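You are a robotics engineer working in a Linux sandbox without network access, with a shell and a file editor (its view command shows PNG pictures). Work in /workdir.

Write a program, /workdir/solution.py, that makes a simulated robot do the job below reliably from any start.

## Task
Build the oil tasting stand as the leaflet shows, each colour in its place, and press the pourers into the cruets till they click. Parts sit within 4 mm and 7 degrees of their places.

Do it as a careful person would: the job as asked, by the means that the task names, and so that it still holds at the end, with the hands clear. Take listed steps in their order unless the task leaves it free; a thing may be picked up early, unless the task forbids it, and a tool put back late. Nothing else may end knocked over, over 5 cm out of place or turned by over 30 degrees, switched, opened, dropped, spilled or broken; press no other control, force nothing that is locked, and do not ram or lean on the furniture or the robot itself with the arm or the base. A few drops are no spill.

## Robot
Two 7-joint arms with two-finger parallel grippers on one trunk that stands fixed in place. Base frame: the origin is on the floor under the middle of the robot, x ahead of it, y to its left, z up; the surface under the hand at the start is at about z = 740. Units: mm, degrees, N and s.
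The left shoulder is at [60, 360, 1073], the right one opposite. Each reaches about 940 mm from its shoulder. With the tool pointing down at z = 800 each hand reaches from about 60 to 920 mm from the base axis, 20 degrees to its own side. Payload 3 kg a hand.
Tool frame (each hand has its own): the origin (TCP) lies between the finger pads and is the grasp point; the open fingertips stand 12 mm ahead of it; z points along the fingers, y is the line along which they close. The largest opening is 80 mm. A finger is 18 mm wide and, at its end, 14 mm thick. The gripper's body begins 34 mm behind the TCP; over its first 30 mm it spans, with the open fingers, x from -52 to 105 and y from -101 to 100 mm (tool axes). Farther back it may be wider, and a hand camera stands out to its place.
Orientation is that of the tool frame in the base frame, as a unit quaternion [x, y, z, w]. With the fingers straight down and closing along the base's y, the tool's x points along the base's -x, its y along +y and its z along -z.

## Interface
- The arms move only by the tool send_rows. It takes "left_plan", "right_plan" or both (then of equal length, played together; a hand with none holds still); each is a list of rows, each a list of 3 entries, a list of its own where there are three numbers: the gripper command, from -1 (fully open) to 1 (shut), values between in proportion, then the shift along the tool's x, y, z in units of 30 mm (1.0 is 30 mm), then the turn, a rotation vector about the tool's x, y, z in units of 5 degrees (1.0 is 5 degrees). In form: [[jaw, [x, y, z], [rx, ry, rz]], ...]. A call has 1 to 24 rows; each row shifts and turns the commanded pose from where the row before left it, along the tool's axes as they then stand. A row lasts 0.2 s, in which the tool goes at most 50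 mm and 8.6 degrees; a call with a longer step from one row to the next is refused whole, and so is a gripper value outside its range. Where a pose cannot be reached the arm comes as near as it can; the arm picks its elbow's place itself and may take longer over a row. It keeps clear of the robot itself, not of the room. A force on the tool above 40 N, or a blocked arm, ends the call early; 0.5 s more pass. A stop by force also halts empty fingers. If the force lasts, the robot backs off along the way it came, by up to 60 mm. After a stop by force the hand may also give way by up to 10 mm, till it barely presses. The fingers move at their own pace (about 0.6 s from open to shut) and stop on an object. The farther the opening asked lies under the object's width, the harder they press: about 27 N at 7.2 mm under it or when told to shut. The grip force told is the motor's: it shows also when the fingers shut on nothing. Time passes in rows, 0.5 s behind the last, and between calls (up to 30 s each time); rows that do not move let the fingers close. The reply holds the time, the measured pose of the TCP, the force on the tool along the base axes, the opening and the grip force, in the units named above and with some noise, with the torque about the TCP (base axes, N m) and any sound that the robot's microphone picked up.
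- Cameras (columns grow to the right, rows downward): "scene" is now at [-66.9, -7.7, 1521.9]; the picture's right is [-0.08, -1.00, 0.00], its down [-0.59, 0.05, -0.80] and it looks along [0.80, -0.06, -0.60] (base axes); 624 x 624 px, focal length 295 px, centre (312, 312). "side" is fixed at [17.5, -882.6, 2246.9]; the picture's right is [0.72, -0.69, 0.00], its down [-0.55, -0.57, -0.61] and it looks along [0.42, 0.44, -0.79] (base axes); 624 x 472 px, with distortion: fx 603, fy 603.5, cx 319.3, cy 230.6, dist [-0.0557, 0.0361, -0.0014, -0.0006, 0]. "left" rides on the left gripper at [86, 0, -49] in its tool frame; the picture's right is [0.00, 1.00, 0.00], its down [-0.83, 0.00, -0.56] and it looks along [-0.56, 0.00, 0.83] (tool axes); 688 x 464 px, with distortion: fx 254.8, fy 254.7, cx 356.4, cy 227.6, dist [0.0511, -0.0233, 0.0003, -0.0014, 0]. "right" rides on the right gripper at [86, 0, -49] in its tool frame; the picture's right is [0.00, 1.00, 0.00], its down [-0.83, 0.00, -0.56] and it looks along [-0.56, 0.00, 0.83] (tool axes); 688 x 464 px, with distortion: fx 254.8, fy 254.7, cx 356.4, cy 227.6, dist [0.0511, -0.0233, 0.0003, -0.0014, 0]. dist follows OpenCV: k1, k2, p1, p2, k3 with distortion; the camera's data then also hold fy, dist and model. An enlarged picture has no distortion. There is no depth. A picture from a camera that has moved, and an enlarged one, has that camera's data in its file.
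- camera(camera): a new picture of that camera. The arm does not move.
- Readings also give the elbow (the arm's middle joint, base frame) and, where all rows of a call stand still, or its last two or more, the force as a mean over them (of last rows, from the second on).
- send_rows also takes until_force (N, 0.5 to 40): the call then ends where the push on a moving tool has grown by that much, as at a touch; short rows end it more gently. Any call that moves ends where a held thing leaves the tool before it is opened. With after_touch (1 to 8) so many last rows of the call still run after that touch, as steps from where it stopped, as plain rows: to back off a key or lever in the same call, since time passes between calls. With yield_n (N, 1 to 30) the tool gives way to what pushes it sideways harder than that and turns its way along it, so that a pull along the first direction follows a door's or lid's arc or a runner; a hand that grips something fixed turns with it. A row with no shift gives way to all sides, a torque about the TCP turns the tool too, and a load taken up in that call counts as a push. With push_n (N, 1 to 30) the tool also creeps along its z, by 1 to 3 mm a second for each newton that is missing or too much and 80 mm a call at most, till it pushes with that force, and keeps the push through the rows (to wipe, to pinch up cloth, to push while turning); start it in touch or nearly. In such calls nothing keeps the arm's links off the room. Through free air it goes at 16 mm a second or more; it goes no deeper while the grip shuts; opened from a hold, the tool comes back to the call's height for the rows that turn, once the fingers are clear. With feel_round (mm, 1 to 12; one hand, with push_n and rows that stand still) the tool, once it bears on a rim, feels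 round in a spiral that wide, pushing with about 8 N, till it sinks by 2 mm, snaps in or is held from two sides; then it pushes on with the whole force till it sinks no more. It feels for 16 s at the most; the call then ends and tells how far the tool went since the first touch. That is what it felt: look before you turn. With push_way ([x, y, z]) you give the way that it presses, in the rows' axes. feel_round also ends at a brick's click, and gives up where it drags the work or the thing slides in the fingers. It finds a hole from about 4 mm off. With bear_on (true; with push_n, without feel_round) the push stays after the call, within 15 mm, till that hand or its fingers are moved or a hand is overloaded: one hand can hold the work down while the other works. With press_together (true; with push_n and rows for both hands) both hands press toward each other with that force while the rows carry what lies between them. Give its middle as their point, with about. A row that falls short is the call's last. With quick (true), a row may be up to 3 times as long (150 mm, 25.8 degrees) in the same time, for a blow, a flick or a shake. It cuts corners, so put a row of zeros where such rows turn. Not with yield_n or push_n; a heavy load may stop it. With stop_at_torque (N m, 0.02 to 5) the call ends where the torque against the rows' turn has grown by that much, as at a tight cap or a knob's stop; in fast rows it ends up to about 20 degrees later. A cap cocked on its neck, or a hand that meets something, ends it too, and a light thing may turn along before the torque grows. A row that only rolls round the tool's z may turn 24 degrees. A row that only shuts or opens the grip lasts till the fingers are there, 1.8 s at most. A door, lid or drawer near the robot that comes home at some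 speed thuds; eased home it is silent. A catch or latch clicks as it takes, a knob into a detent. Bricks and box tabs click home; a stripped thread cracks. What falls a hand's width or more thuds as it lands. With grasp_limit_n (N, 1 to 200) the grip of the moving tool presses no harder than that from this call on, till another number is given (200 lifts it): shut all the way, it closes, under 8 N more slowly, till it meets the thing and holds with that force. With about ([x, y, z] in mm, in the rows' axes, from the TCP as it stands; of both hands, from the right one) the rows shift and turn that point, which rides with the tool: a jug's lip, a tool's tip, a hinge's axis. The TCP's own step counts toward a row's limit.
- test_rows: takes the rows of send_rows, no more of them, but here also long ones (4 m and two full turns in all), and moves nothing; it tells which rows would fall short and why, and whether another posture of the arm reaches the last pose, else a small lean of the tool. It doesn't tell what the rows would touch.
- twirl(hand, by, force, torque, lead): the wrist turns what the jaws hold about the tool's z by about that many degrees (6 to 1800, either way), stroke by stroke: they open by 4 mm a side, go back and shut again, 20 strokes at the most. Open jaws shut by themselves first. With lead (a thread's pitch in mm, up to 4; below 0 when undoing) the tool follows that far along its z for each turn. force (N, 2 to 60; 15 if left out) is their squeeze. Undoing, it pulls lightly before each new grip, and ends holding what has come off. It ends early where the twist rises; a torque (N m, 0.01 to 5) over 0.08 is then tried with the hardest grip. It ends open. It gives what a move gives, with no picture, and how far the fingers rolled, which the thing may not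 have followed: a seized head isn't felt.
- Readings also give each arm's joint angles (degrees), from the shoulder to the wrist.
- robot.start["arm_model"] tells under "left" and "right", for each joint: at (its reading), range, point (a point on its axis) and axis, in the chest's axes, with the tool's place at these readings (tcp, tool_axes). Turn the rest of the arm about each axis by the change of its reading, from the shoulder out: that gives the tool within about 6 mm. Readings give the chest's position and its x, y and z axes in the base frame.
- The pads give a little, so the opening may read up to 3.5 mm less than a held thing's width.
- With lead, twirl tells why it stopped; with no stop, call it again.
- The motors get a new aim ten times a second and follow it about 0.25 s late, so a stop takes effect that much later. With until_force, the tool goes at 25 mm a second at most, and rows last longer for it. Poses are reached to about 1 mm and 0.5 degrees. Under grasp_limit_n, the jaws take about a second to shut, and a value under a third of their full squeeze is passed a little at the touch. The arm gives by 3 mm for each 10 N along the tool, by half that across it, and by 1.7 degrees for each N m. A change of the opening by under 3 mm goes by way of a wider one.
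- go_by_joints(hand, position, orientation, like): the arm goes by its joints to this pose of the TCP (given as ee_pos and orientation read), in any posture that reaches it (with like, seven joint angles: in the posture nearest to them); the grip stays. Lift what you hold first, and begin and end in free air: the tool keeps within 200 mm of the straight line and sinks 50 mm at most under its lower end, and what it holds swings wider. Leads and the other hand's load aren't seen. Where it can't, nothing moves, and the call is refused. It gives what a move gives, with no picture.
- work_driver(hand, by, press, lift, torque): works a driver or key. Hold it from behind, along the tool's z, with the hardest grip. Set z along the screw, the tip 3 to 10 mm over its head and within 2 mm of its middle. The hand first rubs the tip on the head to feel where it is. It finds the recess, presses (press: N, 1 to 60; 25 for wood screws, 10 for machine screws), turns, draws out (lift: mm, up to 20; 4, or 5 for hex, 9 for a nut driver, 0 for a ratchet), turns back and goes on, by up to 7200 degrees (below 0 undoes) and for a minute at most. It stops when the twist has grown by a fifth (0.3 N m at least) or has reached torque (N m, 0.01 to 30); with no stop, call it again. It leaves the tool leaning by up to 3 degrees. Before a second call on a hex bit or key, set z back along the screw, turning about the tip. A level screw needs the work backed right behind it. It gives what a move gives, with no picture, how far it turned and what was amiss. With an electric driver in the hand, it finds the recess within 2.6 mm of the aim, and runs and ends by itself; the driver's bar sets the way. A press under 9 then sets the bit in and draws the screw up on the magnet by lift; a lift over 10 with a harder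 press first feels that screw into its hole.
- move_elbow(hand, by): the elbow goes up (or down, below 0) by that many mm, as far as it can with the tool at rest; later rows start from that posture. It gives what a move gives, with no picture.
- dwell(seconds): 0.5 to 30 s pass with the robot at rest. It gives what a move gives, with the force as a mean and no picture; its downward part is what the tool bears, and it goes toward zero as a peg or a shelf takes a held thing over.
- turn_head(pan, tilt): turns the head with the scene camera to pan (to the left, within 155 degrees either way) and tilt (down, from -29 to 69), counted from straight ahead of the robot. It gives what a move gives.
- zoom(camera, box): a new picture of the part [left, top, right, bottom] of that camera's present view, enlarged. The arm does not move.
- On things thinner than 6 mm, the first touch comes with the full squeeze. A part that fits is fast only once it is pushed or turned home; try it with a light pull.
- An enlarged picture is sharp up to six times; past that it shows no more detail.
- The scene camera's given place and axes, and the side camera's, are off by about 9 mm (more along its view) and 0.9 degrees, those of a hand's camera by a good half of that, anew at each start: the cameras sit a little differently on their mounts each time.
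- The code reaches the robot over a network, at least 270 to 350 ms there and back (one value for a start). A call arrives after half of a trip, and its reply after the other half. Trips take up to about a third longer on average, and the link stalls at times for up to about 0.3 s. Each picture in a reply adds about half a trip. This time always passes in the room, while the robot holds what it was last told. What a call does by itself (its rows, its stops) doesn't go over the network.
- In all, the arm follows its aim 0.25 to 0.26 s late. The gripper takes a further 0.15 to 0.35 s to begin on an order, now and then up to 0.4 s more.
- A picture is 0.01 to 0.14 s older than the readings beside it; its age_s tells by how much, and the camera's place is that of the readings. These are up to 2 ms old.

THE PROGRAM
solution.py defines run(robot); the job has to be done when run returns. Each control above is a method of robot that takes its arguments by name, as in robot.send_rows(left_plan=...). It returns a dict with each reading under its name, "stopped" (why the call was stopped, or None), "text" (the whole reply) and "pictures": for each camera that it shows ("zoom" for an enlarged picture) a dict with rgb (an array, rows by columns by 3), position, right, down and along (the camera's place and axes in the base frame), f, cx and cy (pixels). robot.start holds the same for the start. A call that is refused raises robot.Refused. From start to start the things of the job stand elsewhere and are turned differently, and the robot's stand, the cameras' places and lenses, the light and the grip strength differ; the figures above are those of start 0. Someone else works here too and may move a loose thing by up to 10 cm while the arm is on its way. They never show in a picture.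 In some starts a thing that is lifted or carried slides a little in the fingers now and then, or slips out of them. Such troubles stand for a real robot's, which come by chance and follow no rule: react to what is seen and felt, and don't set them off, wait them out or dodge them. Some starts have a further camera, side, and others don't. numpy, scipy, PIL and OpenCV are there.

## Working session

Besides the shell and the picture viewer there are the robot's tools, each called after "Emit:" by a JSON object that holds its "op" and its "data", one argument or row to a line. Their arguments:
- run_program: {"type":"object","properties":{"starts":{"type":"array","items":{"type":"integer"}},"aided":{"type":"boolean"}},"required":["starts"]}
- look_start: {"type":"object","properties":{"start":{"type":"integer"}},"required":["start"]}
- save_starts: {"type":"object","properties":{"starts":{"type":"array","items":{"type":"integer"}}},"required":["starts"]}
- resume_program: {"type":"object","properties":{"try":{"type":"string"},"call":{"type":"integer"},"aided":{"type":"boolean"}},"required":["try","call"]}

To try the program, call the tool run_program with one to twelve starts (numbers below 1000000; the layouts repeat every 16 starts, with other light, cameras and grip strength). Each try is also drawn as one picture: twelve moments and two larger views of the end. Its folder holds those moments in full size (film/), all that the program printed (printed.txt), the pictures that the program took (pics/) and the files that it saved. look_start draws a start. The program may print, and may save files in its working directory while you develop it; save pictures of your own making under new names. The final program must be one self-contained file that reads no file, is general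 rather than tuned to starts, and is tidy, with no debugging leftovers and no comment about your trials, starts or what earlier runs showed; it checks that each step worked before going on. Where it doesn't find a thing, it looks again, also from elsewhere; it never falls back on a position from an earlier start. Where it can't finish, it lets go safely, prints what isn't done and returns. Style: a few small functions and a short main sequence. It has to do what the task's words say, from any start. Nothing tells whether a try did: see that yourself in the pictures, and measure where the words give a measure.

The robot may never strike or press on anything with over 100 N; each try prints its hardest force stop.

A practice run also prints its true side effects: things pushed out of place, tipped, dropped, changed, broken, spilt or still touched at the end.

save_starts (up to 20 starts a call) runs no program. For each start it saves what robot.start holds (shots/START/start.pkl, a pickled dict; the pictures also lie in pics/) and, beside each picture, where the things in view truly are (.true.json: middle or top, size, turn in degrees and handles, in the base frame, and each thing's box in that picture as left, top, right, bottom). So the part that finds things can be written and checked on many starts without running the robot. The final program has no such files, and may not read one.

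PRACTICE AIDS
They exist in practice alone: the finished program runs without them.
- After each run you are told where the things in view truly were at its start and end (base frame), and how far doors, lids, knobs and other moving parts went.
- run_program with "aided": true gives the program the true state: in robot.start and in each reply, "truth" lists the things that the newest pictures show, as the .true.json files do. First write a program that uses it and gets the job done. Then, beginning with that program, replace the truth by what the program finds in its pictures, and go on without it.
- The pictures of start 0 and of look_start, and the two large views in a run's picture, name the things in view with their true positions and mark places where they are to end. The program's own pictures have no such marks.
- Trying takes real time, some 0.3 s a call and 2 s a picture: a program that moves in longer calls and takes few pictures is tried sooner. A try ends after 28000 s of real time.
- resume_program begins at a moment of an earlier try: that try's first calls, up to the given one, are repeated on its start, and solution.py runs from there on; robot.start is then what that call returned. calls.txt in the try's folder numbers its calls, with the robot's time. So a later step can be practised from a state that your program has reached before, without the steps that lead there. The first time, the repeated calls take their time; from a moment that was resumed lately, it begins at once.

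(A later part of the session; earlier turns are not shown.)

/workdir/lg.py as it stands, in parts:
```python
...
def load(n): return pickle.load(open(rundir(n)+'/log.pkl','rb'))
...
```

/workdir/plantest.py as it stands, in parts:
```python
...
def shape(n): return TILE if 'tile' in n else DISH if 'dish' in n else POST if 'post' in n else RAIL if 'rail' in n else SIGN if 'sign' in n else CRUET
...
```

Emit:
{"op": "run_program", "data": {
  "starts": [1116,1117,1118,1119,1120,1121,1122,1123,1124,1128,1125,1127]
}}

```text
start 1116: the program ran to its end; ended at 1012 s after 571 calls; force stops 0; side effects: none; picture: runs/031_start1116/film.png
truly, at the start (base frame, mm): oak post middle [728.0, 256.0, 782.0], turned -125.0 degrees; oak post middle [902.0, -252.0, 782.0], turned -52.0 degrees; cruet rail middle [874.0, -40.0, 757.0], turned -94.0 degrees; lemon oil cruet middle [929.0, 293.0, 797.0], turned -98.0 degrees; dipping dish middle [781.0, -278.0, 755.0], turned -77.0 degrees; lemon tile middle [740.0, -465.0, 765.0], turned -90.0 degrees; basil oil cruet middle [828.0, 290.0, 797.0], turned -115.0 degrees; dipping dish middle [642.0, -284.0, 755.0], turned -71.0 degrees; basil tile middle [640.0, -465.0, 765.0], turned -90.0 degrees; chilli oil cruet middle [907.0, 368.0, 797.0], turned -78.0 degrees; dipping dish middle [789.0, -357.0, 755.0], turned -93.0 degrees; chilli tile middle [790.0, -465.0, 765.0], turned -90.0 degrees; garlic oil cruet middle [637.0, 306.0, 797.0], turned -62.0 degrees; dipping dish middle [679.0, -355.0, 755.0], turned -88.0 degrees; garlic tile middle [690.0, -465.0, 765.0], turned -90.0 degrees; tasting sign middle [865.0, -385.0, 855.0], turned -90.0 degrees
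truly, at the end (base frame, mm): oak post middle [755.0, 106.0, 792.0], turned -90.0 degrees; oak post middle [756.0, -207.0, 793.0], turned -90.0 degrees; cruet rail middle [757.0, -51.0, 821.0], turned -90.0 degrees; lemon oil cruet middle [756.0, 52.0, 821.0], turned -114.0 degrees; dipping dish middle [686.0, 52.0, 765.0], turned -2.0 degrees; lemon tile middle [639.0, 51.0, 770.0], turned -90.0 degrees; basil oil cruet middle [756.0, -18.0, 821.0], turned -129.0 degrees; dipping dish middle [686.0, -16.0, 765.0], turned -11.0 degrees; basil tile middle [639.0, -17.0, 770.0], turned -90.0 degrees; chilli oil cruet middle [756.0, -86.0, 821.0], turned -108.0 degrees; dipping dish middle [686.0, -84.0, 765.0], turned -77.0 degrees; chilli tile middle [639.0, -85.0, 770.0], turned -90.0 degrees; garlic oil cruet middle [758.0, -152.0, 821.0], turned -92.0 degrees; dipping dish middle [686.0, -153.0, 765.0], turned -59.0 degrees; garlic tile middle [639.0, -152.0, 770.0], turned -90.0 degrees; tasting sign middle [798.0, -50.0, 860.0], turned -90.0 degrees
The stand is built.

start 1117: the program ran to its end; ended at 949 s after 508 calls; force stops 0; side effects: none; picture: runs/031_start1117/film.png
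truly, at the start (base frame, mm): oak post middle [836.0, 222.0, 782.0], turned -115.0 degrees; oak post middle [890.0, -283.0, 782.0], turned -96.0 degrees; cruet rail middle [881.0, -44.0, 757.0], turned -86.0 degrees; lemon oil cruet middle [944.0, 206.0, 797.0], turned -86.0 degrees; dipping dish middle [786.0, -312.0, 755.0], turned -78.0 degrees; lemon tile middle [740.0, -465.0, 765.0], turned -90.0 degrees; basil oil cruet middle [684.0, 248.0, 797.0], turned -115.0 degrees; dipping dish middle [683.0, -294.0, 755.0], turned -104.0 degrees; basil tile middle [640.0, -465.0, 765.0], turned -90.0 degrees; chilli oil cruet middle [814.0, 281.0, 797.0], turned -77.0 degrees; dipping dish middle [583.0, -303.0, 755.0], turned -73.0 degrees; chilli tile middle [790.0, -465.0, 765.0], turned -90.0 degrees; garlic oil cruet middle [665.0, 371.0, 797.0], turned -82.0 degrees; dipping dish middle [706.0, -391.0, 755.0], turned -76.0 degrees; garlic tile middle [690.0, -465.0, 765.0], turned -90.0 degrees; tasting sign middle [865.0, -385.0, 855.0], turned -90.0 degrees
truly, at the end (base frame, mm): oak post middle [755.0, 106.0, 792.0], turned -90.0 degrees; oak post middle [755.0, -207.0, 792.0], turned -90.0 degrees; cruet rail middle [755.0, -51.0, 821.0], turned -90.0 degrees; lemon oil cruet middle [754.0, 51.0, 821.0], turned -101.0 degrees; dipping dish middle [685.0, 52.0, 765.0], turned -45.0 degrees; lemon tile middle [638.0, 51.0, 770.0], turned -90.0 degrees; basil oil cruet middle [755.0, -18.0, 821.0], turned -128.0 degrees; dipping dish middle [685.0, -16.0, 765.0], turned -74.0 degrees; basil tile middle [639.0, -17.0, 770.0], turned -91.0 degrees; chilli oil cruet middle [754.0, -84.0, 821.0], turned -106.0 degrees; dipping dish middle [684.0, -85.0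, 765.0], turned -38.0 degrees; chilli tile middle [638.0, -85.0, 770.0], turned -90.0 degrees; garlic oil cruet middle [755.0, -152.0, 821.0], turned -128.0 degrees; dipping dish middle [685.0, -153.0, 765.0], turned -16.0 degrees; garlic tile middle [639.0, -153.0, 770.0], turned -90.0 degrees; tasting sign middle [798.0, -51.0, 860.0], turned -90.0 degrees
The stand is built.

start 1118: the program ran to its end; ended at 935 s after 490 calls; force stops 0; side effects: none; picture: runs/031_start1118/film.png
truly, at the start (base frame, mm): oak post middle [840.0, 202.0, 782.0], turned -89.0 degrees; oak post middle [820.0, -355.0, 782.0], turned -93.0 degrees; cruet rail middle [872.0, -61.0, 757.0], turned -89.0 degrees; lemon oil cruet middle [929.0, 295.0, 797.0], turned -62.0 degrees; dipping dish middle [743.0, -289.0, 755.0], turned -108.0 degrees; lemon tile middle [740.0, -465.0, 765.0], turned -90.0 degrees; basil oil cruet middle [754.0, 259.0, 797.0], turned -53.0 degrees; dipping dish middle [601.0, -291.0, 755.0], turned -89.0 degrees; basil tile middle [640.0, -465.0, 765.0], turned -90.0 degrees; chilli oil cruet middle [896.0, 387.0, 797.0], turned -76.0 degrees; dipping dish middle [731.0, -366.0, 755.0], turned -107.0 degrees; chilli tile middle [790.0, -465.0, 765.0], turned -90.0 degrees; garlic oil cruet middle [717.0, 338.0, 797.0], turned -104.0 degrees; dipping dish middle [597.0, -385.0, 755.0], turned -58.0 degrees; garlic tile middle [690.0, -465.0, 765.0], turned -90.0 degrees; tasting sign middle [865.0, -385.0, 855.0], turned -90.0 degrees
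truly, at the end (base frame, mm): oak post middle [754.0, 106.0, 792.0], turned -90.0 degrees; oak post middle [757.0, -206.0, 792.0], turned -90.0 degrees; cruet rail middle [755.0, -50.0, 821.0], turned -90.0 degrees; lemon oil cruet middle [753.0, 52.0, 821.0], turned -78.0 degrees; dipping dish middle [684.0, 52.0, 765.0], turned -77.0 degrees; lemon tile middle [639.0, 50.0, 770.0], turned -90.0 degrees; basil oil cruet middle [755.0, -17.0, 821.0], turned -69.0 degrees; dipping dish middle [686.0, -17.0, 765.0], turned -59.0 degrees; basil tile middle [639.0, -17.0, 770.0], turned -90.0 degrees; chilli oil cruet middle [755.0, -83.0, 821.0], turned -121.0 degrees; dipping dish middle [686.0, -84.0, 765.0], turned -32.0 degrees; chilli tile middle [640.0, -86.0, 770.0], turned -90.0 degrees; garlic oil cruet middle [756.0, -153.0, 821.0], turned -148.0 degrees; dipping dish middle [686.0, -153.0, 765.0], turned -43.0 degrees; garlic tile middle [641.0, -153.0, 770.0], turned -90.0 degrees; tasting sign middle [799.0, -50.0, 860.0], turned -90.0 degrees
The stand is built.

start 1119: the program ran to its end; ended at 1081 s after 560 calls; force stops 0; side effects: none; picture: runs/031_start1119/film.png
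truly, at the start (base frame, mm): oak post middle [800.0, 250.0, 782.0], turned -99.0 degrees; oak post middle [845.0, -287.0, 782.0], turned -114.0 degrees; cruet rail middle [881.0, -47.0, 757.0], turned -92.0 degrees; lemon oil cruet middle [859.0, 250.0, 797.0], turned -67.0 degrees; dipping dish middle [702.0, -306.0, 755.0], turned -98.0 degrees; lemon tile middle [740.0, -465.0, 765.0], turned -90.0 degrees; basil oil cruet middle [656.0, 247.0, 797.0], turned -89.0 degrees; dipping dish middle [605.0, -298.0, 755.0], turned -90.0 degrees; basil tile middle [640.0, -465.0, 765.0], turned -90.0 degrees; chilli oil cruet middle [877.0, 370.0, 797.0], turned -116.0 degrees; dipping dish middle [787.0, -395.0, 755.0], turned -102.0 degrees; chilli tile middle [790.0, -465.0, 765.0], turned -90.0 degrees; garlic oil cruet middle [696.0, 383.0, 797.0], turned -70.0 degrees; dipping dish middle [670.0, -382.0, 755.0], turned -109.0 degrees; garlic tile middle [690.0, -465.0, 765.0], turned -90.0 degrees; tasting sign middle [865.0, -385.0, 855.0], turned -90.0 degrees
truly, at the end (base frame, mm): oak post middle [756.0, 106.0, 792.0], turned -90.0 degrees; oak post middle [756.0, -206.0, 792.0], turned -90.0 degrees; cruet rail middle [756.0, -51.0, 821.0], turned -90.0 degrees; lemon oil cruet middle [755.0, 51.0, 821.0], turned -82.0 degrees; dipping dish middle [686.0, 53.0, 765.0], turned -68.0 degrees; lemon tile middle [640.0, 52.0, 770.0], turned -90.0 degrees; basil oil cruet middle [756.0, -17.0, 821.0], turned -104.0 degrees; dipping dish middle [687.0, -16.0, 765.0], turned -60.0 degrees; basil tile middle [640.0, -15.0, 770.0], turned -90.0 degrees; chilli oil cruet middle [757.0, -86.0, 821.0], turned -161.0 degrees; dipping dish middle [687.0, -84.0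, 765.0], turned -26.0 degrees; chilli tile middle [640.0, -84.0, 770.0], turned -90.0 degrees; garlic oil cruet middle [755.0, -153.0, 821.0], turned -112.0 degrees; dipping dish middle [687.0, -152.0, 765.0], turned -70.0 degrees; garlic tile middle [640.0, -152.0, 770.0], turned -90.0 degrees; tasting sign middle [799.0, -50.0, 860.0], turned -90.0 degrees
Trouble: the green dish does not go in.
The stand is built.

start 1120: the program ran to its end; ended at 1008 s after 534 calls; force stops 0; side effects: none; picture: runs/031_start1120/film.png
truly, at the start (base frame, mm): oak post middle [848.0, 142.0, 782.0], turned -98.0 degrees; oak post middle [883.0, -280.0, 782.0], turned -117.0 degrees; cruet rail middle [883.0, -76.0, 757.0], turned -92.0 degrees; lemon oil cruet middle [827.0, 255.0, 797.0], turned -85.0 degrees; dipping dish middle [695.0, -299.0, 755.0], turned -79.0 degrees; lemon tile middle [740.0, -465.0, 765.0], turned -90.0 degrees; basil oil cruet middle [668.0, 296.0, 797.0], turned -106.0 degrees; dipping dish middle [572.0, -210.0, 755.0], turned -115.0 degrees; basil tile middle [640.0, -465.0, 765.0], turned -90.0 degrees; chilli oil cruet middle [836.0, 407.0, 797.0], turned -83.0 degrees; dipping dish middle [766.0, -381.0, 755.0], turned -80.0 degrees; chilli tile middle [790.0, -465.0, 765.0], turned -90.0 degrees; garlic oil cruet middle [765.0, 387.0, 797.0], turned -90.0 degrees; dipping dish middle [609.0, -313.0, 755.0], turned -100.0 degrees; garlic tile middle [690.0, -465.0, 765.0], turned -90.0 degrees; tasting sign middle [865.0, -385.0, 855.0], turned -90.0 degrees
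truly, at the end (base frame, mm): oak post middle [754.0, 107.0, 792.0], turned -90.0 degrees; oak post middle [753.0, -206.0, 792.0], turned -90.0 degrees; cruet rail middle [753.0, -50.0, 821.0], turned -90.0 degrees; lemon oil cruet middle [754.0, 52.0, 821.0], turned -100.0 degrees; dipping dish middle [684.0, 52.0, 765.0], turned -48.0 degrees; lemon tile middle [638.0, 52.0, 770.0], turned -91.0 degrees; basil oil cruet middle [755.0, -16.0, 821.0], turned -121.0 degrees; dipping dish middle [683.0, -15.0, 765.0], turned -85.0 degrees; basil tile middle [637.0, -16.0, 770.0], turned -90.0 degrees; chilli oil cruet middle [754.0, -85.0, 821.0], turned -113.0 degrees; dipping dish middle [683.0, -83.0, 765.0], turned -5.0 degrees; chilli tile middle [637.0, -83.0, 770.0], turned -90.0 degrees; garlic oil cruet middle [753.0, -150.0, 821.0], turned -135.0 degrees; dipping dish middle [684.0, -151.0, 765.0], turned -86.0 degrees; garlic tile middle [637.0, -152.0, 770.0], turned -91.0 degrees; tasting sign middle [797.0, -50.0, 860.0], turned -90.0 degrees
The stand is built.

start 1121: the program ran to its end; ended at 985 s after 531 calls; force stops 0; side effects: none; picture: runs/031_start1121/film.png
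truly, at the start (base frame, mm): oak post middle [850.0, 165.0, 782.0], turned -103.0 degrees; oak post middle [878.0, -247.0, 782.0], turned -80.0 degrees; cruet rail middle [884.0, -43.0, 757.0], turned -90.0 degrees; lemon oil cruet middle [845.0, 260.0, 797.0], turned -126.0 degrees; dipping dish middle [725.0, -289.0, 755.0], turned -111.0 degrees; lemon tile middle [740.0, -465.0, 765.0], turned -90.0 degrees; basil oil cruet middle [678.0, 304.0, 797.0], turned -60.0 degrees; dipping dish middle [622.0, -294.0, 755.0], turned -72.0 degrees; basil tile middle [640.0, -465.0, 765.0], turned -90.0 degrees; chilli oil cruet middle [833.0, 365.0, 797.0], turned -77.0 degrees; dipping dish middle [727.0, -380.0, 755.0], turned -89.0 degrees; chilli tile middle [790.0, -465.0, 765.0], turned -90.0 degrees; garlic oil cruet middle [712.0, 412.0, 797.0], turned -67.0 degrees; dipping dish middle [639.0, -378.0, 755.0], turned -104.0 degrees; garlic tile middle [690.0, -465.0, 765.0], turned -90.0 degrees; tasting sign middle [865.0, -385.0, 855.0], turned -90.0 degrees
truly, at the end (base frame, mm): oak post middle [755.0, 106.0, 792.0], turned -90.0 degrees; oak post middle [754.0, -206.0, 792.0], turned -90.0 degrees; cruet rail middle [754.0, -50.0, 821.0], turned -90.0 degrees; lemon oil cruet middle [753.0, 52.0, 821.0], turned -142.0 degrees; dipping dish middle [685.0, 52.0, 765.0], turned -81.0 degrees; lemon tile middle [638.0, 52.0, 770.0], turned -91.0 degrees; basil oil cruet middle [755.0, -17.0, 821.0], turned -76.0 degrees; dipping dish middle [684.0, -15.0, 765.0], turned -27.0 degrees; basil tile middle [638.0, -16.0, 770.0], turned -90.0 degrees; chilli oil cruet middle [754.0, -85.0, 821.0], turned -108.0 degrees; dipping dish middle [684.0, -84.0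, 765.0], turned -30.0 degrees; chilli tile middle [638.0, -83.0, 770.0], turned -90.0 degrees; garlic oil cruet middle [753.0, -151.0, 821.0], turned -112.0 degrees; dipping dish middle [684.0, -151.0, 765.0], turned -74.0 degrees; garlic tile middle [638.0, -152.0, 770.0], turned -90.0 degrees; tasting sign middle [797.0, -50.0, 860.0], turned -90.0 degrees
The stand is built.

start 1122: the program ran to its end; ended at 1067 s after 543 calls; force stops 0; side effects: none; picture: runs/031_start1122/film.png
truly, at the start (base frame, mm): oak post middle [829.0, 190.0, 782.0], turned -76.0 degrees; oak post middle [831.0, -287.0, 782.0], turned -115.0 degrees; cruet rail middle [886.0, -80.0, 757.0], turned -92.0 degrees; lemon oil cruet middle [940.0, 288.0, 797.0], turned -96.0 degrees; dipping dish middle [741.0, -303.0, 755.0], turned -107.0 degrees; lemon tile middle [740.0, -465.0, 765.0], turned -90.0 degrees; basil oil cruet middle [821.0, 281.0, 797.0], turned -76.0 degrees; dipping dish middle [655.0, -304.0, 755.0], turned -120.0 degrees; basil tile middle [640.0, -465.0, 765.0], turned -90.0 degrees; chilli oil cruet middle [838.0, 389.0, 797.0], turned -118.0 degrees; dipping dish middle [801.0, -382.0, 755.0], turned -75.0 degrees; chilli tile middle [790.0, -465.0, 765.0], turned -90.0 degrees; garlic oil cruet middle [628.0, 255.0, 797.0], turned -102.0 degrees; dipping dish middle [608.0, -385.0, 755.0], turned -86.0 degrees; garlic tile middle [690.0, -465.0, 765.0], turned -90.0 degrees; tasting sign middle [865.0, -385.0, 855.0], turned -90.0 degrees
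truly, at the end (base frame, mm): oak post middle [755.0, 106.0, 792.0], turned -90.0 degrees; oak post middle [755.0, -207.0, 792.0], turned -90.0 degrees; cruet rail middle [755.0, -50.0, 821.0], turned -90.0 degrees; lemon oil cruet middle [755.0, 52.0, 821.0], turned -111.0 degrees; dipping dish middle [685.0, 53.0, 765.0], turned -76.0 degrees; lemon tile middle [639.0, 52.0, 770.0], turned -90.0 degrees; basil oil cruet middle [755.0, -15.0, 821.0], turned -91.0 degrees; dipping dish middle [685.0, -17.0, 765.0], turned -105.0 degrees; basil tile middle [639.0, -16.0, 770.0], turned -90.0 degrees; chilli oil cruet middle [755.0, -84.0, 821.0], turned -149.0 degrees; dipping dish middle [685.0, -83.0, 765.0], turned -75.0 degrees; chilli tile middle [639.0, -85.0, 770.0], turned -90.0 degrees; garlic oil cruet middle [755.0, -154.0, 821.0], turned -133.0 degrees; dipping dish middle [686.0, -153.0, 765.0], turned -56.0 degrees; garlic tile middle [639.0, -153.0, 770.0], turned -90.0 degrees; tasting sign middle [798.0, -50.0, 860.0], turned -90.0 degrees
The stand is built.

start 1123: the program ran to its end; ended at 876 s after 475 calls; force stops 0; side effects: none; picture: runs/031_start1123/film.png
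truly, at the start (base frame, mm): oak post middle [837.0, 213.0, 782.0], turned -115.0 degrees; oak post middle [893.0, -275.0, 782.0], turned -108.0 degrees; cruet rail middle [892.0, -49.0, 757.0], turned -89.0 degrees; lemon oil cruet middle [921.0, 269.0, 797.0], turned -117.0 degrees; dipping dish middle [750.0, -303.0, 755.0], turned -61.0 degrees; lemon tile middle [740.0, -465.0, 765.0], turned -90.0 degrees; basil oil cruet middle [757.0, 285.0, 797.0], turned -103.0 degrees; dipping dish middle [662.0, -292.0, 755.0], turned -119.0 degrees; basil tile middle [640.0, -465.0, 765.0], turned -90.0 degrees; chilli oil cruet middle [833.0, 324.0, 797.0], turned -104.0 degrees; dipping dish middle [732.0, -397.0, 755.0], turned -112.0 degrees; chilli tile middle [790.0, -465.0, 765.0], turned -90.0 degrees; garlic oil cruet middle [674.0, 300.0, 797.0], turned -129.0 degrees; dipping dish middle [574.0, -385.0, 755.0], turned -119.0 degrees; garlic tile middle [690.0, -465.0, 765.0], turned -90.0 degrees; tasting sign middle [865.0, -385.0, 855.0], turned -90.0 degrees
truly, at the end (base frame, mm): oak post middle [755.0, 106.0, 792.0], turned -90.0 degrees; oak post middle [755.0, -206.0, 792.0], turned -90.0 degrees; cruet rail middle [755.0, -50.0, 821.0], turned -90.0 degrees; lemon oil cruet middle [753.0, 51.0, 821.0], turned -128.0 degrees; dipping dish middle [684.0, 52.0, 765.0], turned -31.0 degrees; lemon tile middle [638.0, 51.0, 770.0], turned -90.0 degrees; basil oil cruet middle [756.0, -16.0, 821.0], turned -118.0 degrees; dipping dish middle [685.0, -16.0, 765.0], turned -89.0 degrees; basil tile middle [639.0, -16.0, 770.0], turned -90.0 degrees; chilli oil cruet middle [756.0, -84.0, 821.0], turned -134.0 degrees; dipping dish middle [685.0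, -85.0, 765.0], turned -7.0 degrees; chilli tile middle [639.0, -84.0, 770.0], turned -90.0 degrees; garlic oil cruet middle [754.0, -152.0, 821.0], turned -159.0 degrees; dipping dish middle [685.0, -152.0, 765.0], turned -105.0 degrees; garlic tile middle [638.0, -152.0, 770.0], turned -90.0 degrees; tasting sign middle [797.0, -50.0, 860.0], turned -90.0 degrees
The stand is built.

start 1124: the program ran to its end; ended at 903 s after 479 calls; force stops 0; side effects: none; picture: runs/031_start1124/film.png
truly, at the start (base frame, mm): oak post middle [900.0, 146.0, 782.0], turned -70.0 degrees; oak post middle [820.0, -312.0, 782.0], turned -100.0 degrees; cruet rail middle [869.0, -69.0, 757.0], turned -92.0 degrees; lemon oil cruet middle [901.0, 248.0, 797.0], turned -76.0 degrees; dipping dish middle [725.0, -281.0, 755.0], turned -53.0 degrees; lemon tile middle [740.0, -465.0, 765.0], turned -90.0 degrees; basil oil cruet middle [831.0, 283.0, 797.0], turned -75.0 degrees; dipping dish middle [557.0, -252.0, 755.0], turned -91.0 degrees; basil tile middle [640.0, -465.0, 765.0], turned -90.0 degrees; chilli oil cruet middle [748.0, 285.0, 797.0], turned -101.0 degrees; dipping dish middle [708.0, -380.0, 755.0], turned -79.0 degrees; chilli tile middle [790.0, -465.0, 765.0], turned -90.0 degrees; garlic oil cruet middle [757.0, 386.0, 797.0], turned -97.0 degrees; dipping dish middle [580.0, -370.0, 755.0], turned -100.0 degrees; garlic tile middle [690.0, -465.0, 765.0], turned -90.0 degrees; tasting sign middle [865.0, -385.0, 855.0], turned -90.0 degrees
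truly, at the end (base frame, mm): oak post middle [755.0, 106.0, 792.0], turned -90.0 degrees; oak post middle [755.0, -206.0, 792.0], turned -90.0 degrees; cruet rail middle [755.0, -50.0, 821.0], turned -90.0 degrees; lemon oil cruet middle [756.0, 52.0, 821.0], turned -91.0 degrees; dipping dish middle [685.0, 53.0, 765.0], turned 22.0 degrees; lemon tile middle [639.0, 52.0, 770.0], turned -90.0 degrees; basil oil cruet middle [756.0, -17.0, 821.0], turned -90.0 degrees; dipping dish middle [685.0, -15.0, 765.0], turned -61.0 degrees; basil tile middle [639.0, -16.0, 770.0], turned -91.0 degrees; chilli oil cruet middle [754.0, -84.0, 821.0], turned -132.0 degrees; dipping dish middle [686.0, -84.0, 765.0], turned -19.0 degrees; chilli tile middle [639.0, -84.0, 770.0], turned -90.0 degrees; garlic oil cruet middle [755.0, -151.0, 821.0], turned -142.0 degrees; dipping dish middle [686.0, -151.0, 765.0], turned -85.0 degrees; garlic tile middle [639.0, -152.0, 770.0], turned -90.0 degrees; tasting sign middle [798.0, -50.0, 860.0], turned -90.0 degrees
The stand is built.

start 1128: the program ran to its end; ended at 992 s after 535 calls; force stops 0; side effects: none; picture: runs/031_start1128/film.png
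truly, at the start (base frame, mm): oak post middle [849.0, 195.0, 782.0], turned -80.0 degrees; oak post middle [903.0, -286.0, 782.0], turned -60.0 degrees; cruet rail middle [886.0, -42.0, 757.0], turned -91.0 degrees; lemon oil cruet middle [902.0, 272.0, 797.0], turned -93.0 degrees; dipping dish middle [764.0, -297.0, 755.0], turned -91.0 degrees; lemon tile middle [740.0, -465.0, 765.0], turned -90.0 degrees; basil oil cruet middle [694.0, 298.0, 797.0], turned -114.0 degrees; dipping dish middle [648.0, -284.0, 755.0], turned -116.0 degrees; basil tile middle [640.0, -465.0, 765.0], turned -90.0 degrees; chilli oil cruet middle [803.0, 255.0, 797.0], turned -60.0 degrees; dipping dish middle [777.0, -394.0, 755.0], turned -97.0 degrees; chilli tile middle [790.0, -465.0, 765.0], turned -90.0 degrees; garlic oil cruet middle [807.0, 398.0, 797.0], turned -69.0 degrees; dipping dish middle [578.0, -413.0, 755.0], turned -102.0 degrees; garlic tile middle [690.0, -465.0, 765.0], turned -90.0 degrees; tasting sign middle [865.0, -385.0, 855.0], turned -90.0 degrees
truly, at the end (base frame, mm): oak post middle [754.0, 105.0, 792.0], turned -90.0 degrees; oak post middle [754.0, -207.0, 792.0], turned -90.0 degrees; cruet rail middle [755.0, -51.0, 821.0], turned -90.0 degrees; lemon oil cruet middle [756.0, 52.0, 821.0], turned -107.0 degrees; dipping dish middle [684.0, 52.0, 765.0], turned -61.0 degrees; lemon tile middle [638.0, 51.0, 770.0], turned -90.0 degrees; basil oil cruet middle [754.0, -17.0, 821.0], turned -129.0 degrees; dipping dish middle [683.0, -16.0, 765.0], turned -56.0 degrees; basil tile middle [638.0, -17.0, 770.0], turned -90.0 degrees; chilli oil cruet middle [754.0, -84.0, 821.0], turned -90.0 degrees; dipping dish middle [685.0, -85.0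, 765.0], turned -20.0 degrees; chilli tile middle [638.0, -85.0, 770.0], turned -90.0 degrees; garlic oil cruet middle [755.0, -153.0, 821.0], turned -114.0 degrees; dipping dish middle [683.0, -153.0, 765.0], turned -77.0 degrees; garlic tile middle [638.0, -152.0, 770.0], turned -90.0 degrees; tasting sign middle [797.0, -51.0, 860.0], turned -90.0 degrees
The stand is built.

start 1125: the program ran to its end; ended at 926 s after 489 calls; force stops 0; side effects: none; picture: runs/031_start1125/film.png
truly, at the start (base frame, mm): oak post middle [830.0, 179.0, 782.0], turned -76.0 degrees; oak post middle [860.0, -269.0, 782.0], turned -102.0 degrees; cruet rail middle [867.0, -64.0, 757.0], turned -90.0 degrees; lemon oil cruet middle [926.0, 230.0, 797.0], turned -99.0 degrees; dipping dish middle [797.0, -299.0, 755.0], turned -113.0 degrees; lemon tile middle [740.0, -465.0, 765.0], turned -90.0 degrees; basil oil cruet middle [856.0, 247.0, 797.0], turned -115.0 degrees; dipping dish middle [656.0, -272.0, 755.0], turned -88.0 degrees; basil tile middle [640.0, -465.0, 765.0], turned -90.0 degrees; chilli oil cruet middle [777.0, 250.0, 797.0], turned -68.0 degrees; dipping dish middle [721.0, -378.0, 755.0], turned -106.0 degrees; chilli tile middle [790.0, -465.0, 765.0], turned -90.0 degrees; garlic oil cruet middle [703.0, 367.0, 797.0], turned -79.0 degrees; dipping dish middle [617.0, -367.0, 755.0], turned -59.0 degrees; garlic tile middle [690.0, -465.0, 765.0], turned -90.0 degrees; tasting sign middle [865.0, -385.0, 855.0], turned -90.0 degrees
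truly, at the end (base frame, mm): oak post middle [754.0, 106.0, 792.0], turned -90.0 degrees; oak post middle [755.0, -206.0, 792.0], turned -90.0 degrees; cruet rail middle [755.0, -51.0, 821.0], turned -90.0 degrees; lemon oil cruet middle [753.0, 51.0, 821.0], turned -114.0 degrees; dipping dish middle [684.0, 51.0, 765.0], turned -82.0 degrees; lemon tile middle [638.0, 52.0, 770.0], turned -90.0 degrees; basil oil cruet middle [755.0, -18.0, 821.0], turned -129.0 degrees; dipping dish middle [685.0, -16.0, 765.0], turned 3.0 degrees; basil tile middle [638.0, -16.0, 770.0], turned -90.0 degrees; chilli oil cruet middle [755.0, -86.0, 821.0], turned -99.0 degrees; dipping dish middle [685.0, -84.0, 765.0], turned -61.0 degrees; chilli tile middle [639.0, -84.0, 770.0], turned -90.0 degrees; garlic oil cruet middle [754.0, -152.0, 821.0], turned -124.0 degrees; dipping dish middle [685.0, -153.0, 765.0], turned -30.0 degrees; garlic tile middle [638.0, -152.0, 770.0], turned -90.0 degrees; tasting sign middle [798.0, -49.0, 860.0], turned -90.0 degrees
The stand is built.

start 1127: the program ran to its end; ended at 1051 s after 574 calls; force stops 0; side effects: none; picture: runs/031_start1127/film.png
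truly, at the start (base frame, mm): oak post middle [829.0, 180.0, 782.0], turned -66.0 degrees; oak post middle [826.0, -346.0, 782.0], turned -126.0 degrees; cruet rail middle [884.0, -73.0, 757.0], turned -90.0 degrees; lemon oil cruet middle [830.0, 262.0, 797.0], turned -78.0 degrees; dipping dish middle [723.0, -306.0, 755.0], turned -90.0 degrees; lemon tile middle [740.0, -465.0, 765.0], turned -90.0 degrees; basil oil cruet middle [725.0, 276.0, 797.0], turned -128.0 degrees; dipping dish middle [642.0, -279.0, 755.0], turned -83.0 degrees; basil tile middle [640.0, -465.0, 765.0], turned -90.0 degrees; chilli oil cruet middle [916.0, 376.0, 797.0], turned -92.0 degrees; dipping dish middle [737.0, -386.0, 755.0], turned -111.0 degrees; chilli tile middle [790.0, -465.0, 765.0], turned -90.0 degrees; garlic oil cruet middle [844.0, 360.0, 797.0], turned -69.0 degrees; dipping dish middle [566.0, -369.0, 755.0], turned -92.0 degrees; garlic tile middle [690.0, -465.0, 765.0], turned -90.0 degrees; tasting sign middle [865.0, -385.0, 855.0], turned -90.0 degrees
truly, at the end (base frame, mm): oak post middle [756.0, 106.0, 792.0], turned -90.0 degrees; oak post middle [755.0, -207.0, 792.0], turned -90.0 degrees; cruet rail middle [756.0, -50.0, 821.0], turned -90.0 degrees; lemon oil cruet middle [755.0, 53.0, 821.0], turned -93.0 degrees; dipping dish middle [687.0, 51.0, 765.0], turned -60.0 degrees; lemon tile middle [640.0, 53.0, 770.0], turned -90.0 degrees; basil oil cruet middle [757.0, -17.0, 821.0], turned -142.0 degrees; dipping dish middle [687.0, -17.0, 765.0], turned -9.0 degrees; basil tile middle [640.0, -16.0, 770.0], turned -90.0 degrees; chilli oil cruet middle [755.0, -85.0, 821.0], turned -126.0 degrees; dipping dish middle [686.0, -83.0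, 765.0], turned -37.0 degrees; chilli tile middle [639.0, -83.0, 770.0], turned -90.0 degrees; garlic oil cruet middle [754.0, -153.0, 821.0], turned -114.0 degrees; dipping dish middle [685.0, -153.0, 765.0], turned -78.0 degrees; garlic tile middle [640.0, -152.0, 770.0], turned -90.0 degrees; tasting sign middle [799.0, -51.0, 860.0], turned -91.0 degrees
The stand is built.
```

```bash
cd /workdir; ls runs/031_start1119 runs/031_start1119/film; cat runs/031_start1119/printed.txt; head -5 runs/031_start1119/calls.txt; for d in runs/031_start*; do echo -n "$d snaps: "; grep -c -i snap $d/calls.txt; done; cmp solution.py runs/final_031.py && echo same
```

```text
runs/031_start1119:
calls.txt
film
film.png
pics
printed.txt
solution.py

runs/031_start1119/film:
00_0s.png
01_36s.png
02_66s.png
03_130s.png
04_189s.png
05_270s.png
06_339s.png
07_480s.png
08_660s.png
09_857s.png
10_951s.png
11_1081s.png
Trouble: the green dish does not go in.
The stand is built.
1 1.3 s turn_head
2 1.6 s camera
3 7.6 s go_by_joints
4 9.1 s send_rows
5 13.5 s go_by_joints
runs/031_start1116 snaps: 0
runs/031_start1117 snaps: 0
runs/031_start1118 snaps: 0
runs/031_start1119 snaps: 0
runs/031_start1120 snaps: 0
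runs/031_start1121 snaps: 0
runs/031_start1122 snaps: 0
runs/031_start1123 snaps: 0
runs/031_start1124 snaps: 0
runs/031_start1125 snaps: 0
runs/031_start1127 snaps: 0
runs/031_start1128 snaps: 0
same
```

View /workdir/runs/031_start1119/film.png

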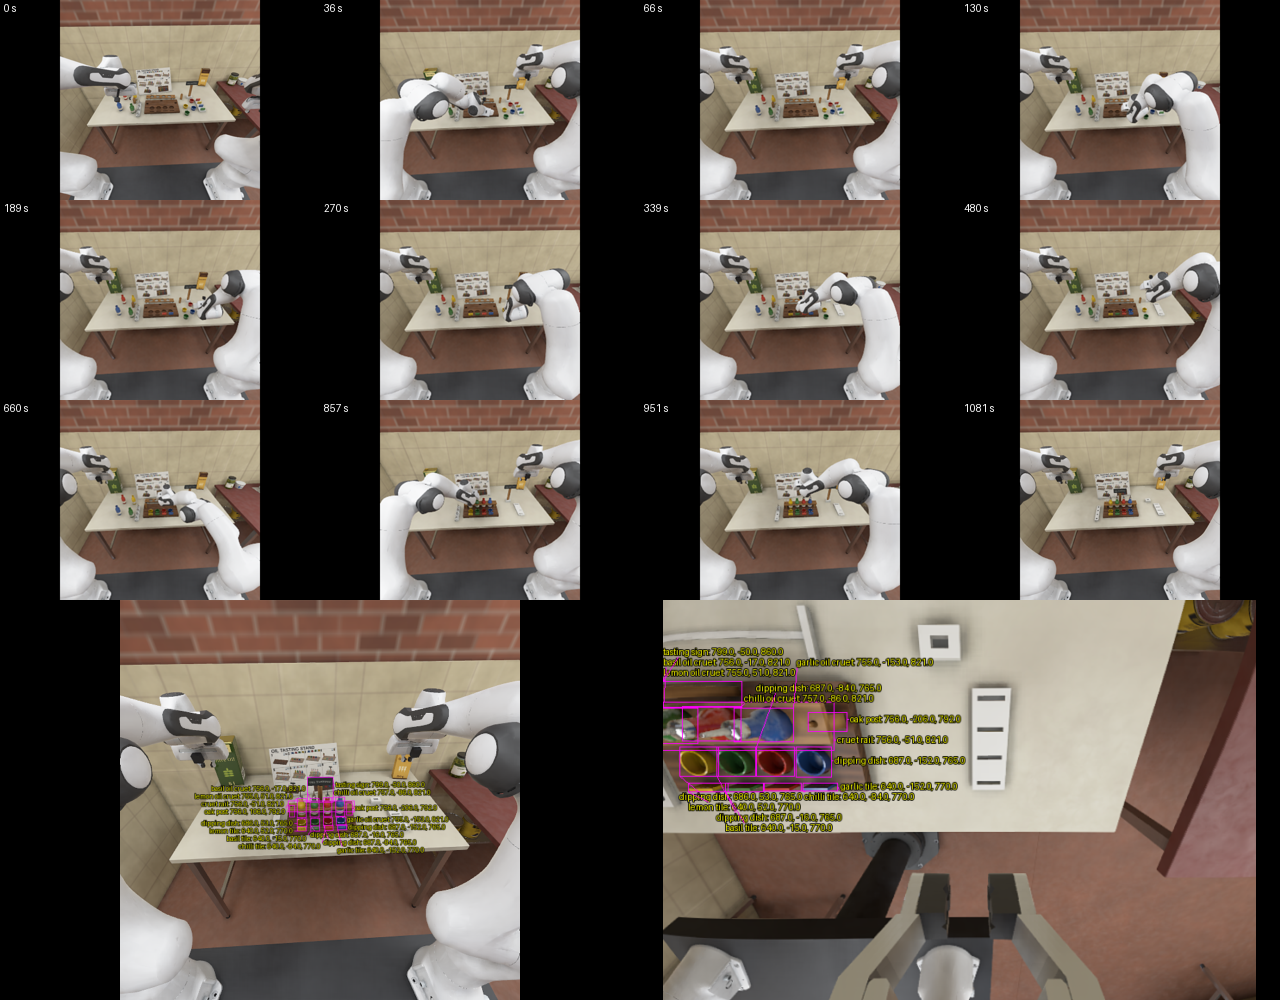

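```bash
cd /workdir; cat > dev/m_end.py <<'E'
import glob,cv2,json,numpy as np
tiles=[]
for d in sorted(glob.glob('runs/031_start*')):
    f=sorted(glob.glob(d+'/pics/*_zoom.png'))[-1]; im=cv2.imread(f)
    h,w=im.shape[:2]; s=min(400/w,400/h); im=cv2.resize(im,None,fx=s,fy=s,interpolation=cv2.INTER_AREA)
    t=np.zeros((400,400,3),np.uint8); t[:im.shape[0],:im.shape[1]]=im; cv2.putText(t,d[-4:],(4,20),0,0.7,(0,255,255),2); tiles.append(t)
cv2.imwrite('v/end031.png',np.vstack([np.hstack(tiles[i:i+4]) for i in range(0,12,4)]))
E
python3 dev/m_end.py; ls runs/031_start1119/pics | grep png | tr '\n' ' ' | cut -c1-1500; awk '$2>300 && $2<470' runs/031_start1119/calls.txt | grep -n zoom | tr '\n' ';'
```

```text
000_left.png 000_right.png 000_scene.png 000_side.png 002_scene.png 009_zoom.png 013_zoom.png 016_zoom.png 018_zoom.png 023_zoom.png 027_zoom.png 030_zoom.png 033_zoom.png 034_zoom.png 035_zoom.png 038_zoom.png 044_zoom.png 049_zoom.png 050_zoom.png 059_zoom.png 067_zoom.png 072_zoom.png 073_zoom.png 083_zoom.png 091_zoom.png 096_zoom.png 097_zoom.png 105_zoom.png 113_zoom.png 116_zoom.png 117_zoom.png 125_zoom.png 133_zoom.png 138_zoom.png 139_zoom.png 144_zoom.png 145_zoom.png 152_zoom.png 159_zoom.png 163_zoom.png 164_zoom.png 172_zoom.png 180_zoom.png 185_zoom.png 186_zoom.png 193_zoom.png 201_zoom.png 203_zoom.png 219_zoom.png 221_zoom.png 229_zoom.png 231_zoom.png 241_zoom.png 249_zoom.png 251_zoom.png 252_zoom.png 253_zoom.png 255_zoom.png 260_zoom.png 265_zoom.png 266_zoom.png 272_zoom.png 280_zoom.png 283_zoom.png 284_zoom.png 290_zoom.png 298_zoom.png 301_zoom.png 302_zoom.png 305_zoom.png 306_zoom.png 314_zoom.png 321_zoom.png 328_zoom.png 329_zoom.png 335_zoom.png 355_zoom.png 361_zoom.png 362_zoom.png 369_zoom.png 371_zoom.png 378_zoom.png 397_zoom.png 398_zoom.png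 405_zoom.png 416_zoom.png 420_zoom.png 421_zoom.png 429_zoom.png 440_zoom.png 443_zoom.png 444_zoom.png 450_zoom.png 461_zoom.png 464_zoom.png 465_zoom.png 471_zoom.png 482_zoom.png 499_zoom.png 500_zoom.png 507_zoom.png 515_zoom.png 521_zoom.png 522_zoom.png 528_zoom.png 530_zoom.png 537_zoom.png 555_zoom.png 556_zoom.png 563_zoom.png 570_zoom.png 575_zoom.png 576_zoom.png 582_zoom.png 589_zoom.png 59
2:134 305.1 s zoom;3:135 305.7 s zoom;10:142 322.1 s zoom;18:150 335.7 s zoom;22:154 345.2 s zoom;23:155 345.8 s zoom;29:161 358.6 s zoom;37:169 371.7 s zoom;39:171 374.5 s zoom;53:185 398.1 s zoom;55:187 401.0 s zoom;63:195 414.1 s zoom;65:197 417.0 s zoom;74:206 435.3 s zoom;81:213 445.9 s zoom;83:215 450.2 s zoom;84:216 450.8 s zoom;85:217 451.4 s zoom;87:219 454.9 s zoom;92:224 464.4 s zoom;
```

View /workdir/v/end031.png

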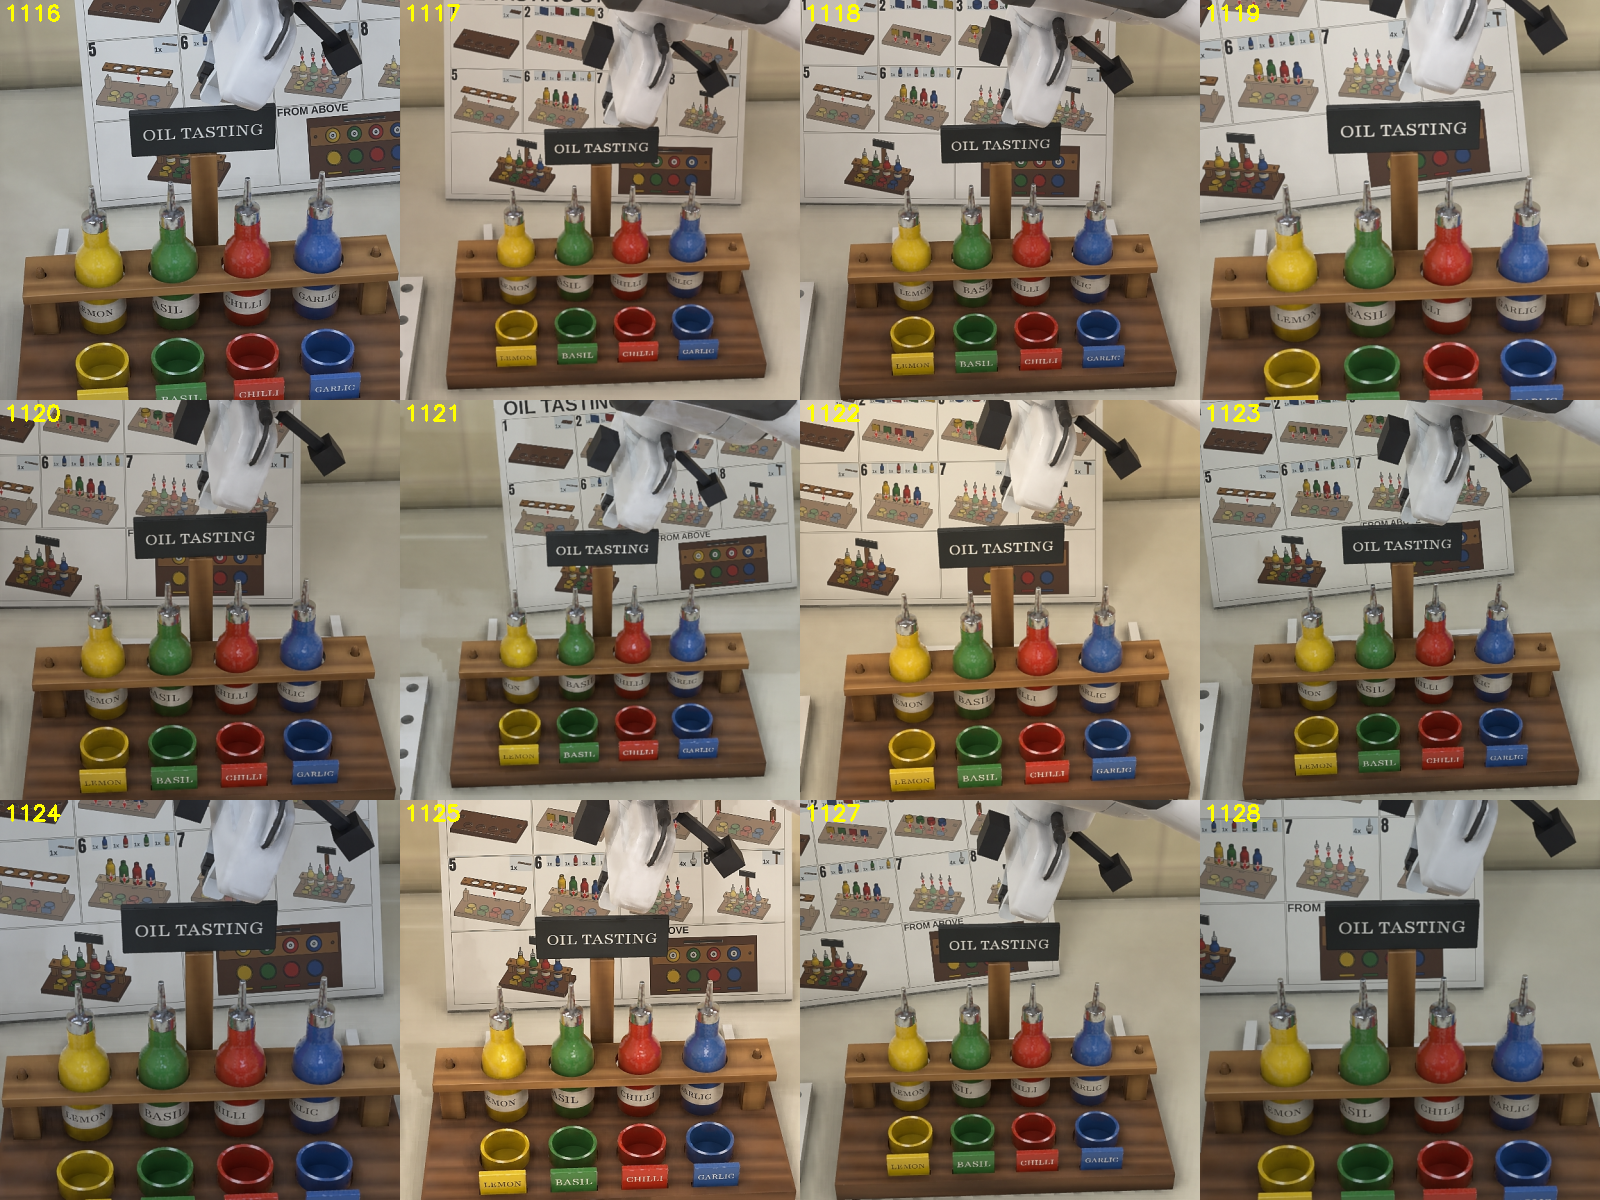

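```bash
cd /workdir; python3 - <<'E'
import json,glob,cv2,numpy as np
j=json.load(open(sorted(glob.glob('shots/0/pics/*scene*.true.json'))[0]))
T=j if isinstance(j,list) else j.get('things',j)
for t in T[:6]: print(t)
if isinstance(j,dict): print([k for k in j])
for f in sorted(glob.glob('runs/031_start1122/pics/*_zoom.png'))[7:16]: print(f,cv2.imread(f).shape)
ims=[cv2.imread(f) for f in sorted(glob.glob('runs/031_start1122/pics/*_zoom.png'))[8:9]]
cv2.imwrite('v/leaf.png',cv2.resize(ims[0],None,fx=1.6,fy=1.6,interpolation=cv2.INTER_CUBIC))
E
cat src/b0_camera.py
```

```text
{'name': 'oak post', 'centre': [848.0, 141.0, 782.0], 'size': [24.0, 24.0, 85.0], 'yaw': -98.0, 'tilt': 0, 'foot_top_z': [740.0, 825.0], 'box': [251, 317, 260, 336]}
{'name': 'oak post', 'centre': [883.0, -281.0, 782.0], 'size': [24.0, 24.0, 85.0], 'yaw': -118.0, 'tilt': 0, 'foot_top_z': [740.0, 825.0]}
{'name': 'cruet rail', 'centre': [883.0, -76.0, 757.0], 'size': [344.0, 58.0, 10.0], 'yaw': -92.0, 'tilt': 0, 'foot_top_z': [752.0, 762.0], 'box': [267, 316, 337, 329]}
{'name': 'lemon oil cruet', 'centre': [827.0, 255.0, 797.0], 'size': [44.0, 44.0, 115.0], 'yaw': -85.0, 'tilt': 0, 'foot_top_z': [740.0, 855.0], 'box': [218, 314, 233, 342]}
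{'name': 'dipping dish', 'centre': [695.0, -300.0, 755.0], 'size': [48.0, 48.0, 30.0], 'yaw': -79.0, 'tilt': 0, 'foot_top_z': [740.0, 770.0], 'box': [367, 344, 381, 358]}
{'name': 'lemon tile', 'centre': [740.0, -465.0, 765.0], 'size': [44.0, 6.0, 40.0], 'yaw': -90.0, 'tilt': 0, 'foot_top_z': [745.0, 785.0], 'box': [408, 333, 421, 341]}
['time_s', 'things']
runs/031_start1122/pics/033_zoom.png (624, 624, 3)
runs/031_start1122/pics/034_zoom.png (624, 624, 3)
runs/031_start1122/pics/035_zoom.png (624, 624, 3)
runs/031_start1122/pics/039_zoom.png (459, 688, 3)
runs/031_start1122/pics/045_zoom.png (459, 688, 3)
runs/031_start1122/pics/051_zoom.png (459, 688, 3)
runs/031_start1122/pics/052_zoom.png (459, 688, 3)
runs/031_start1122/pics/060_zoom.png (459, 688, 3)
runs/031_start1122/pics/069_zoom.png (459, 688, 3)


# ---------------------------------------------------------------- cameras

def camera_pose(picture):
    pose = shift(*picture["position"])
    pose[:3, :3] = Rotation.from_matrix(np.c_[picture["right"], picture["down"], picture["along"]]).as_matrix()
    return pose


class Camera:
    """A camera on the head or on a hand, and how far it sits off its given place."""

    def __init__(self, robot, name, picture, arm=None):
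        self.robot, self.name, self.arm = robot, name, arm
        self.error, self.white = np.eye(4), None
        self.mount = inv(arm.pose) @ camera_pose(picture) if arm else camera_pose(picture)
        self.f, self.centre = picture["f"], np.array([picture["cx"], picture["cy"]])
        self.size = np.array(picture["rgb"].shape[1::-1])

    def look(self, points=None, margin=0.0):
        """A picture, enlarged to hold the points with a margin round them."""
        low, high = np.zeros(2), self.size
        if points is not None:
            seen = apply(inv((self.arm.pose @ self.mount if self.arm else self.mount) @ self.error), points)
            depth = np.maximum(seen[:, 2:], 20)
            pixels, border = seen[:, :2] / depth * self.f + self.centre, margin / depth * self.f
            low, high = (pixels - border).min(0), (pixels + border).max(0)
        span = self.size * np.clip(((high - low) / self.size).max(), 1 / 6, 1)
        low = np.clip((low + high - span) / 2, 0, self.size - span)
        reply = self.robot.zoom(camera=self.name, box=[int(v) for v in (*low, *low + span)])
        return View(reply["pictures"]["zoom"], self)
```

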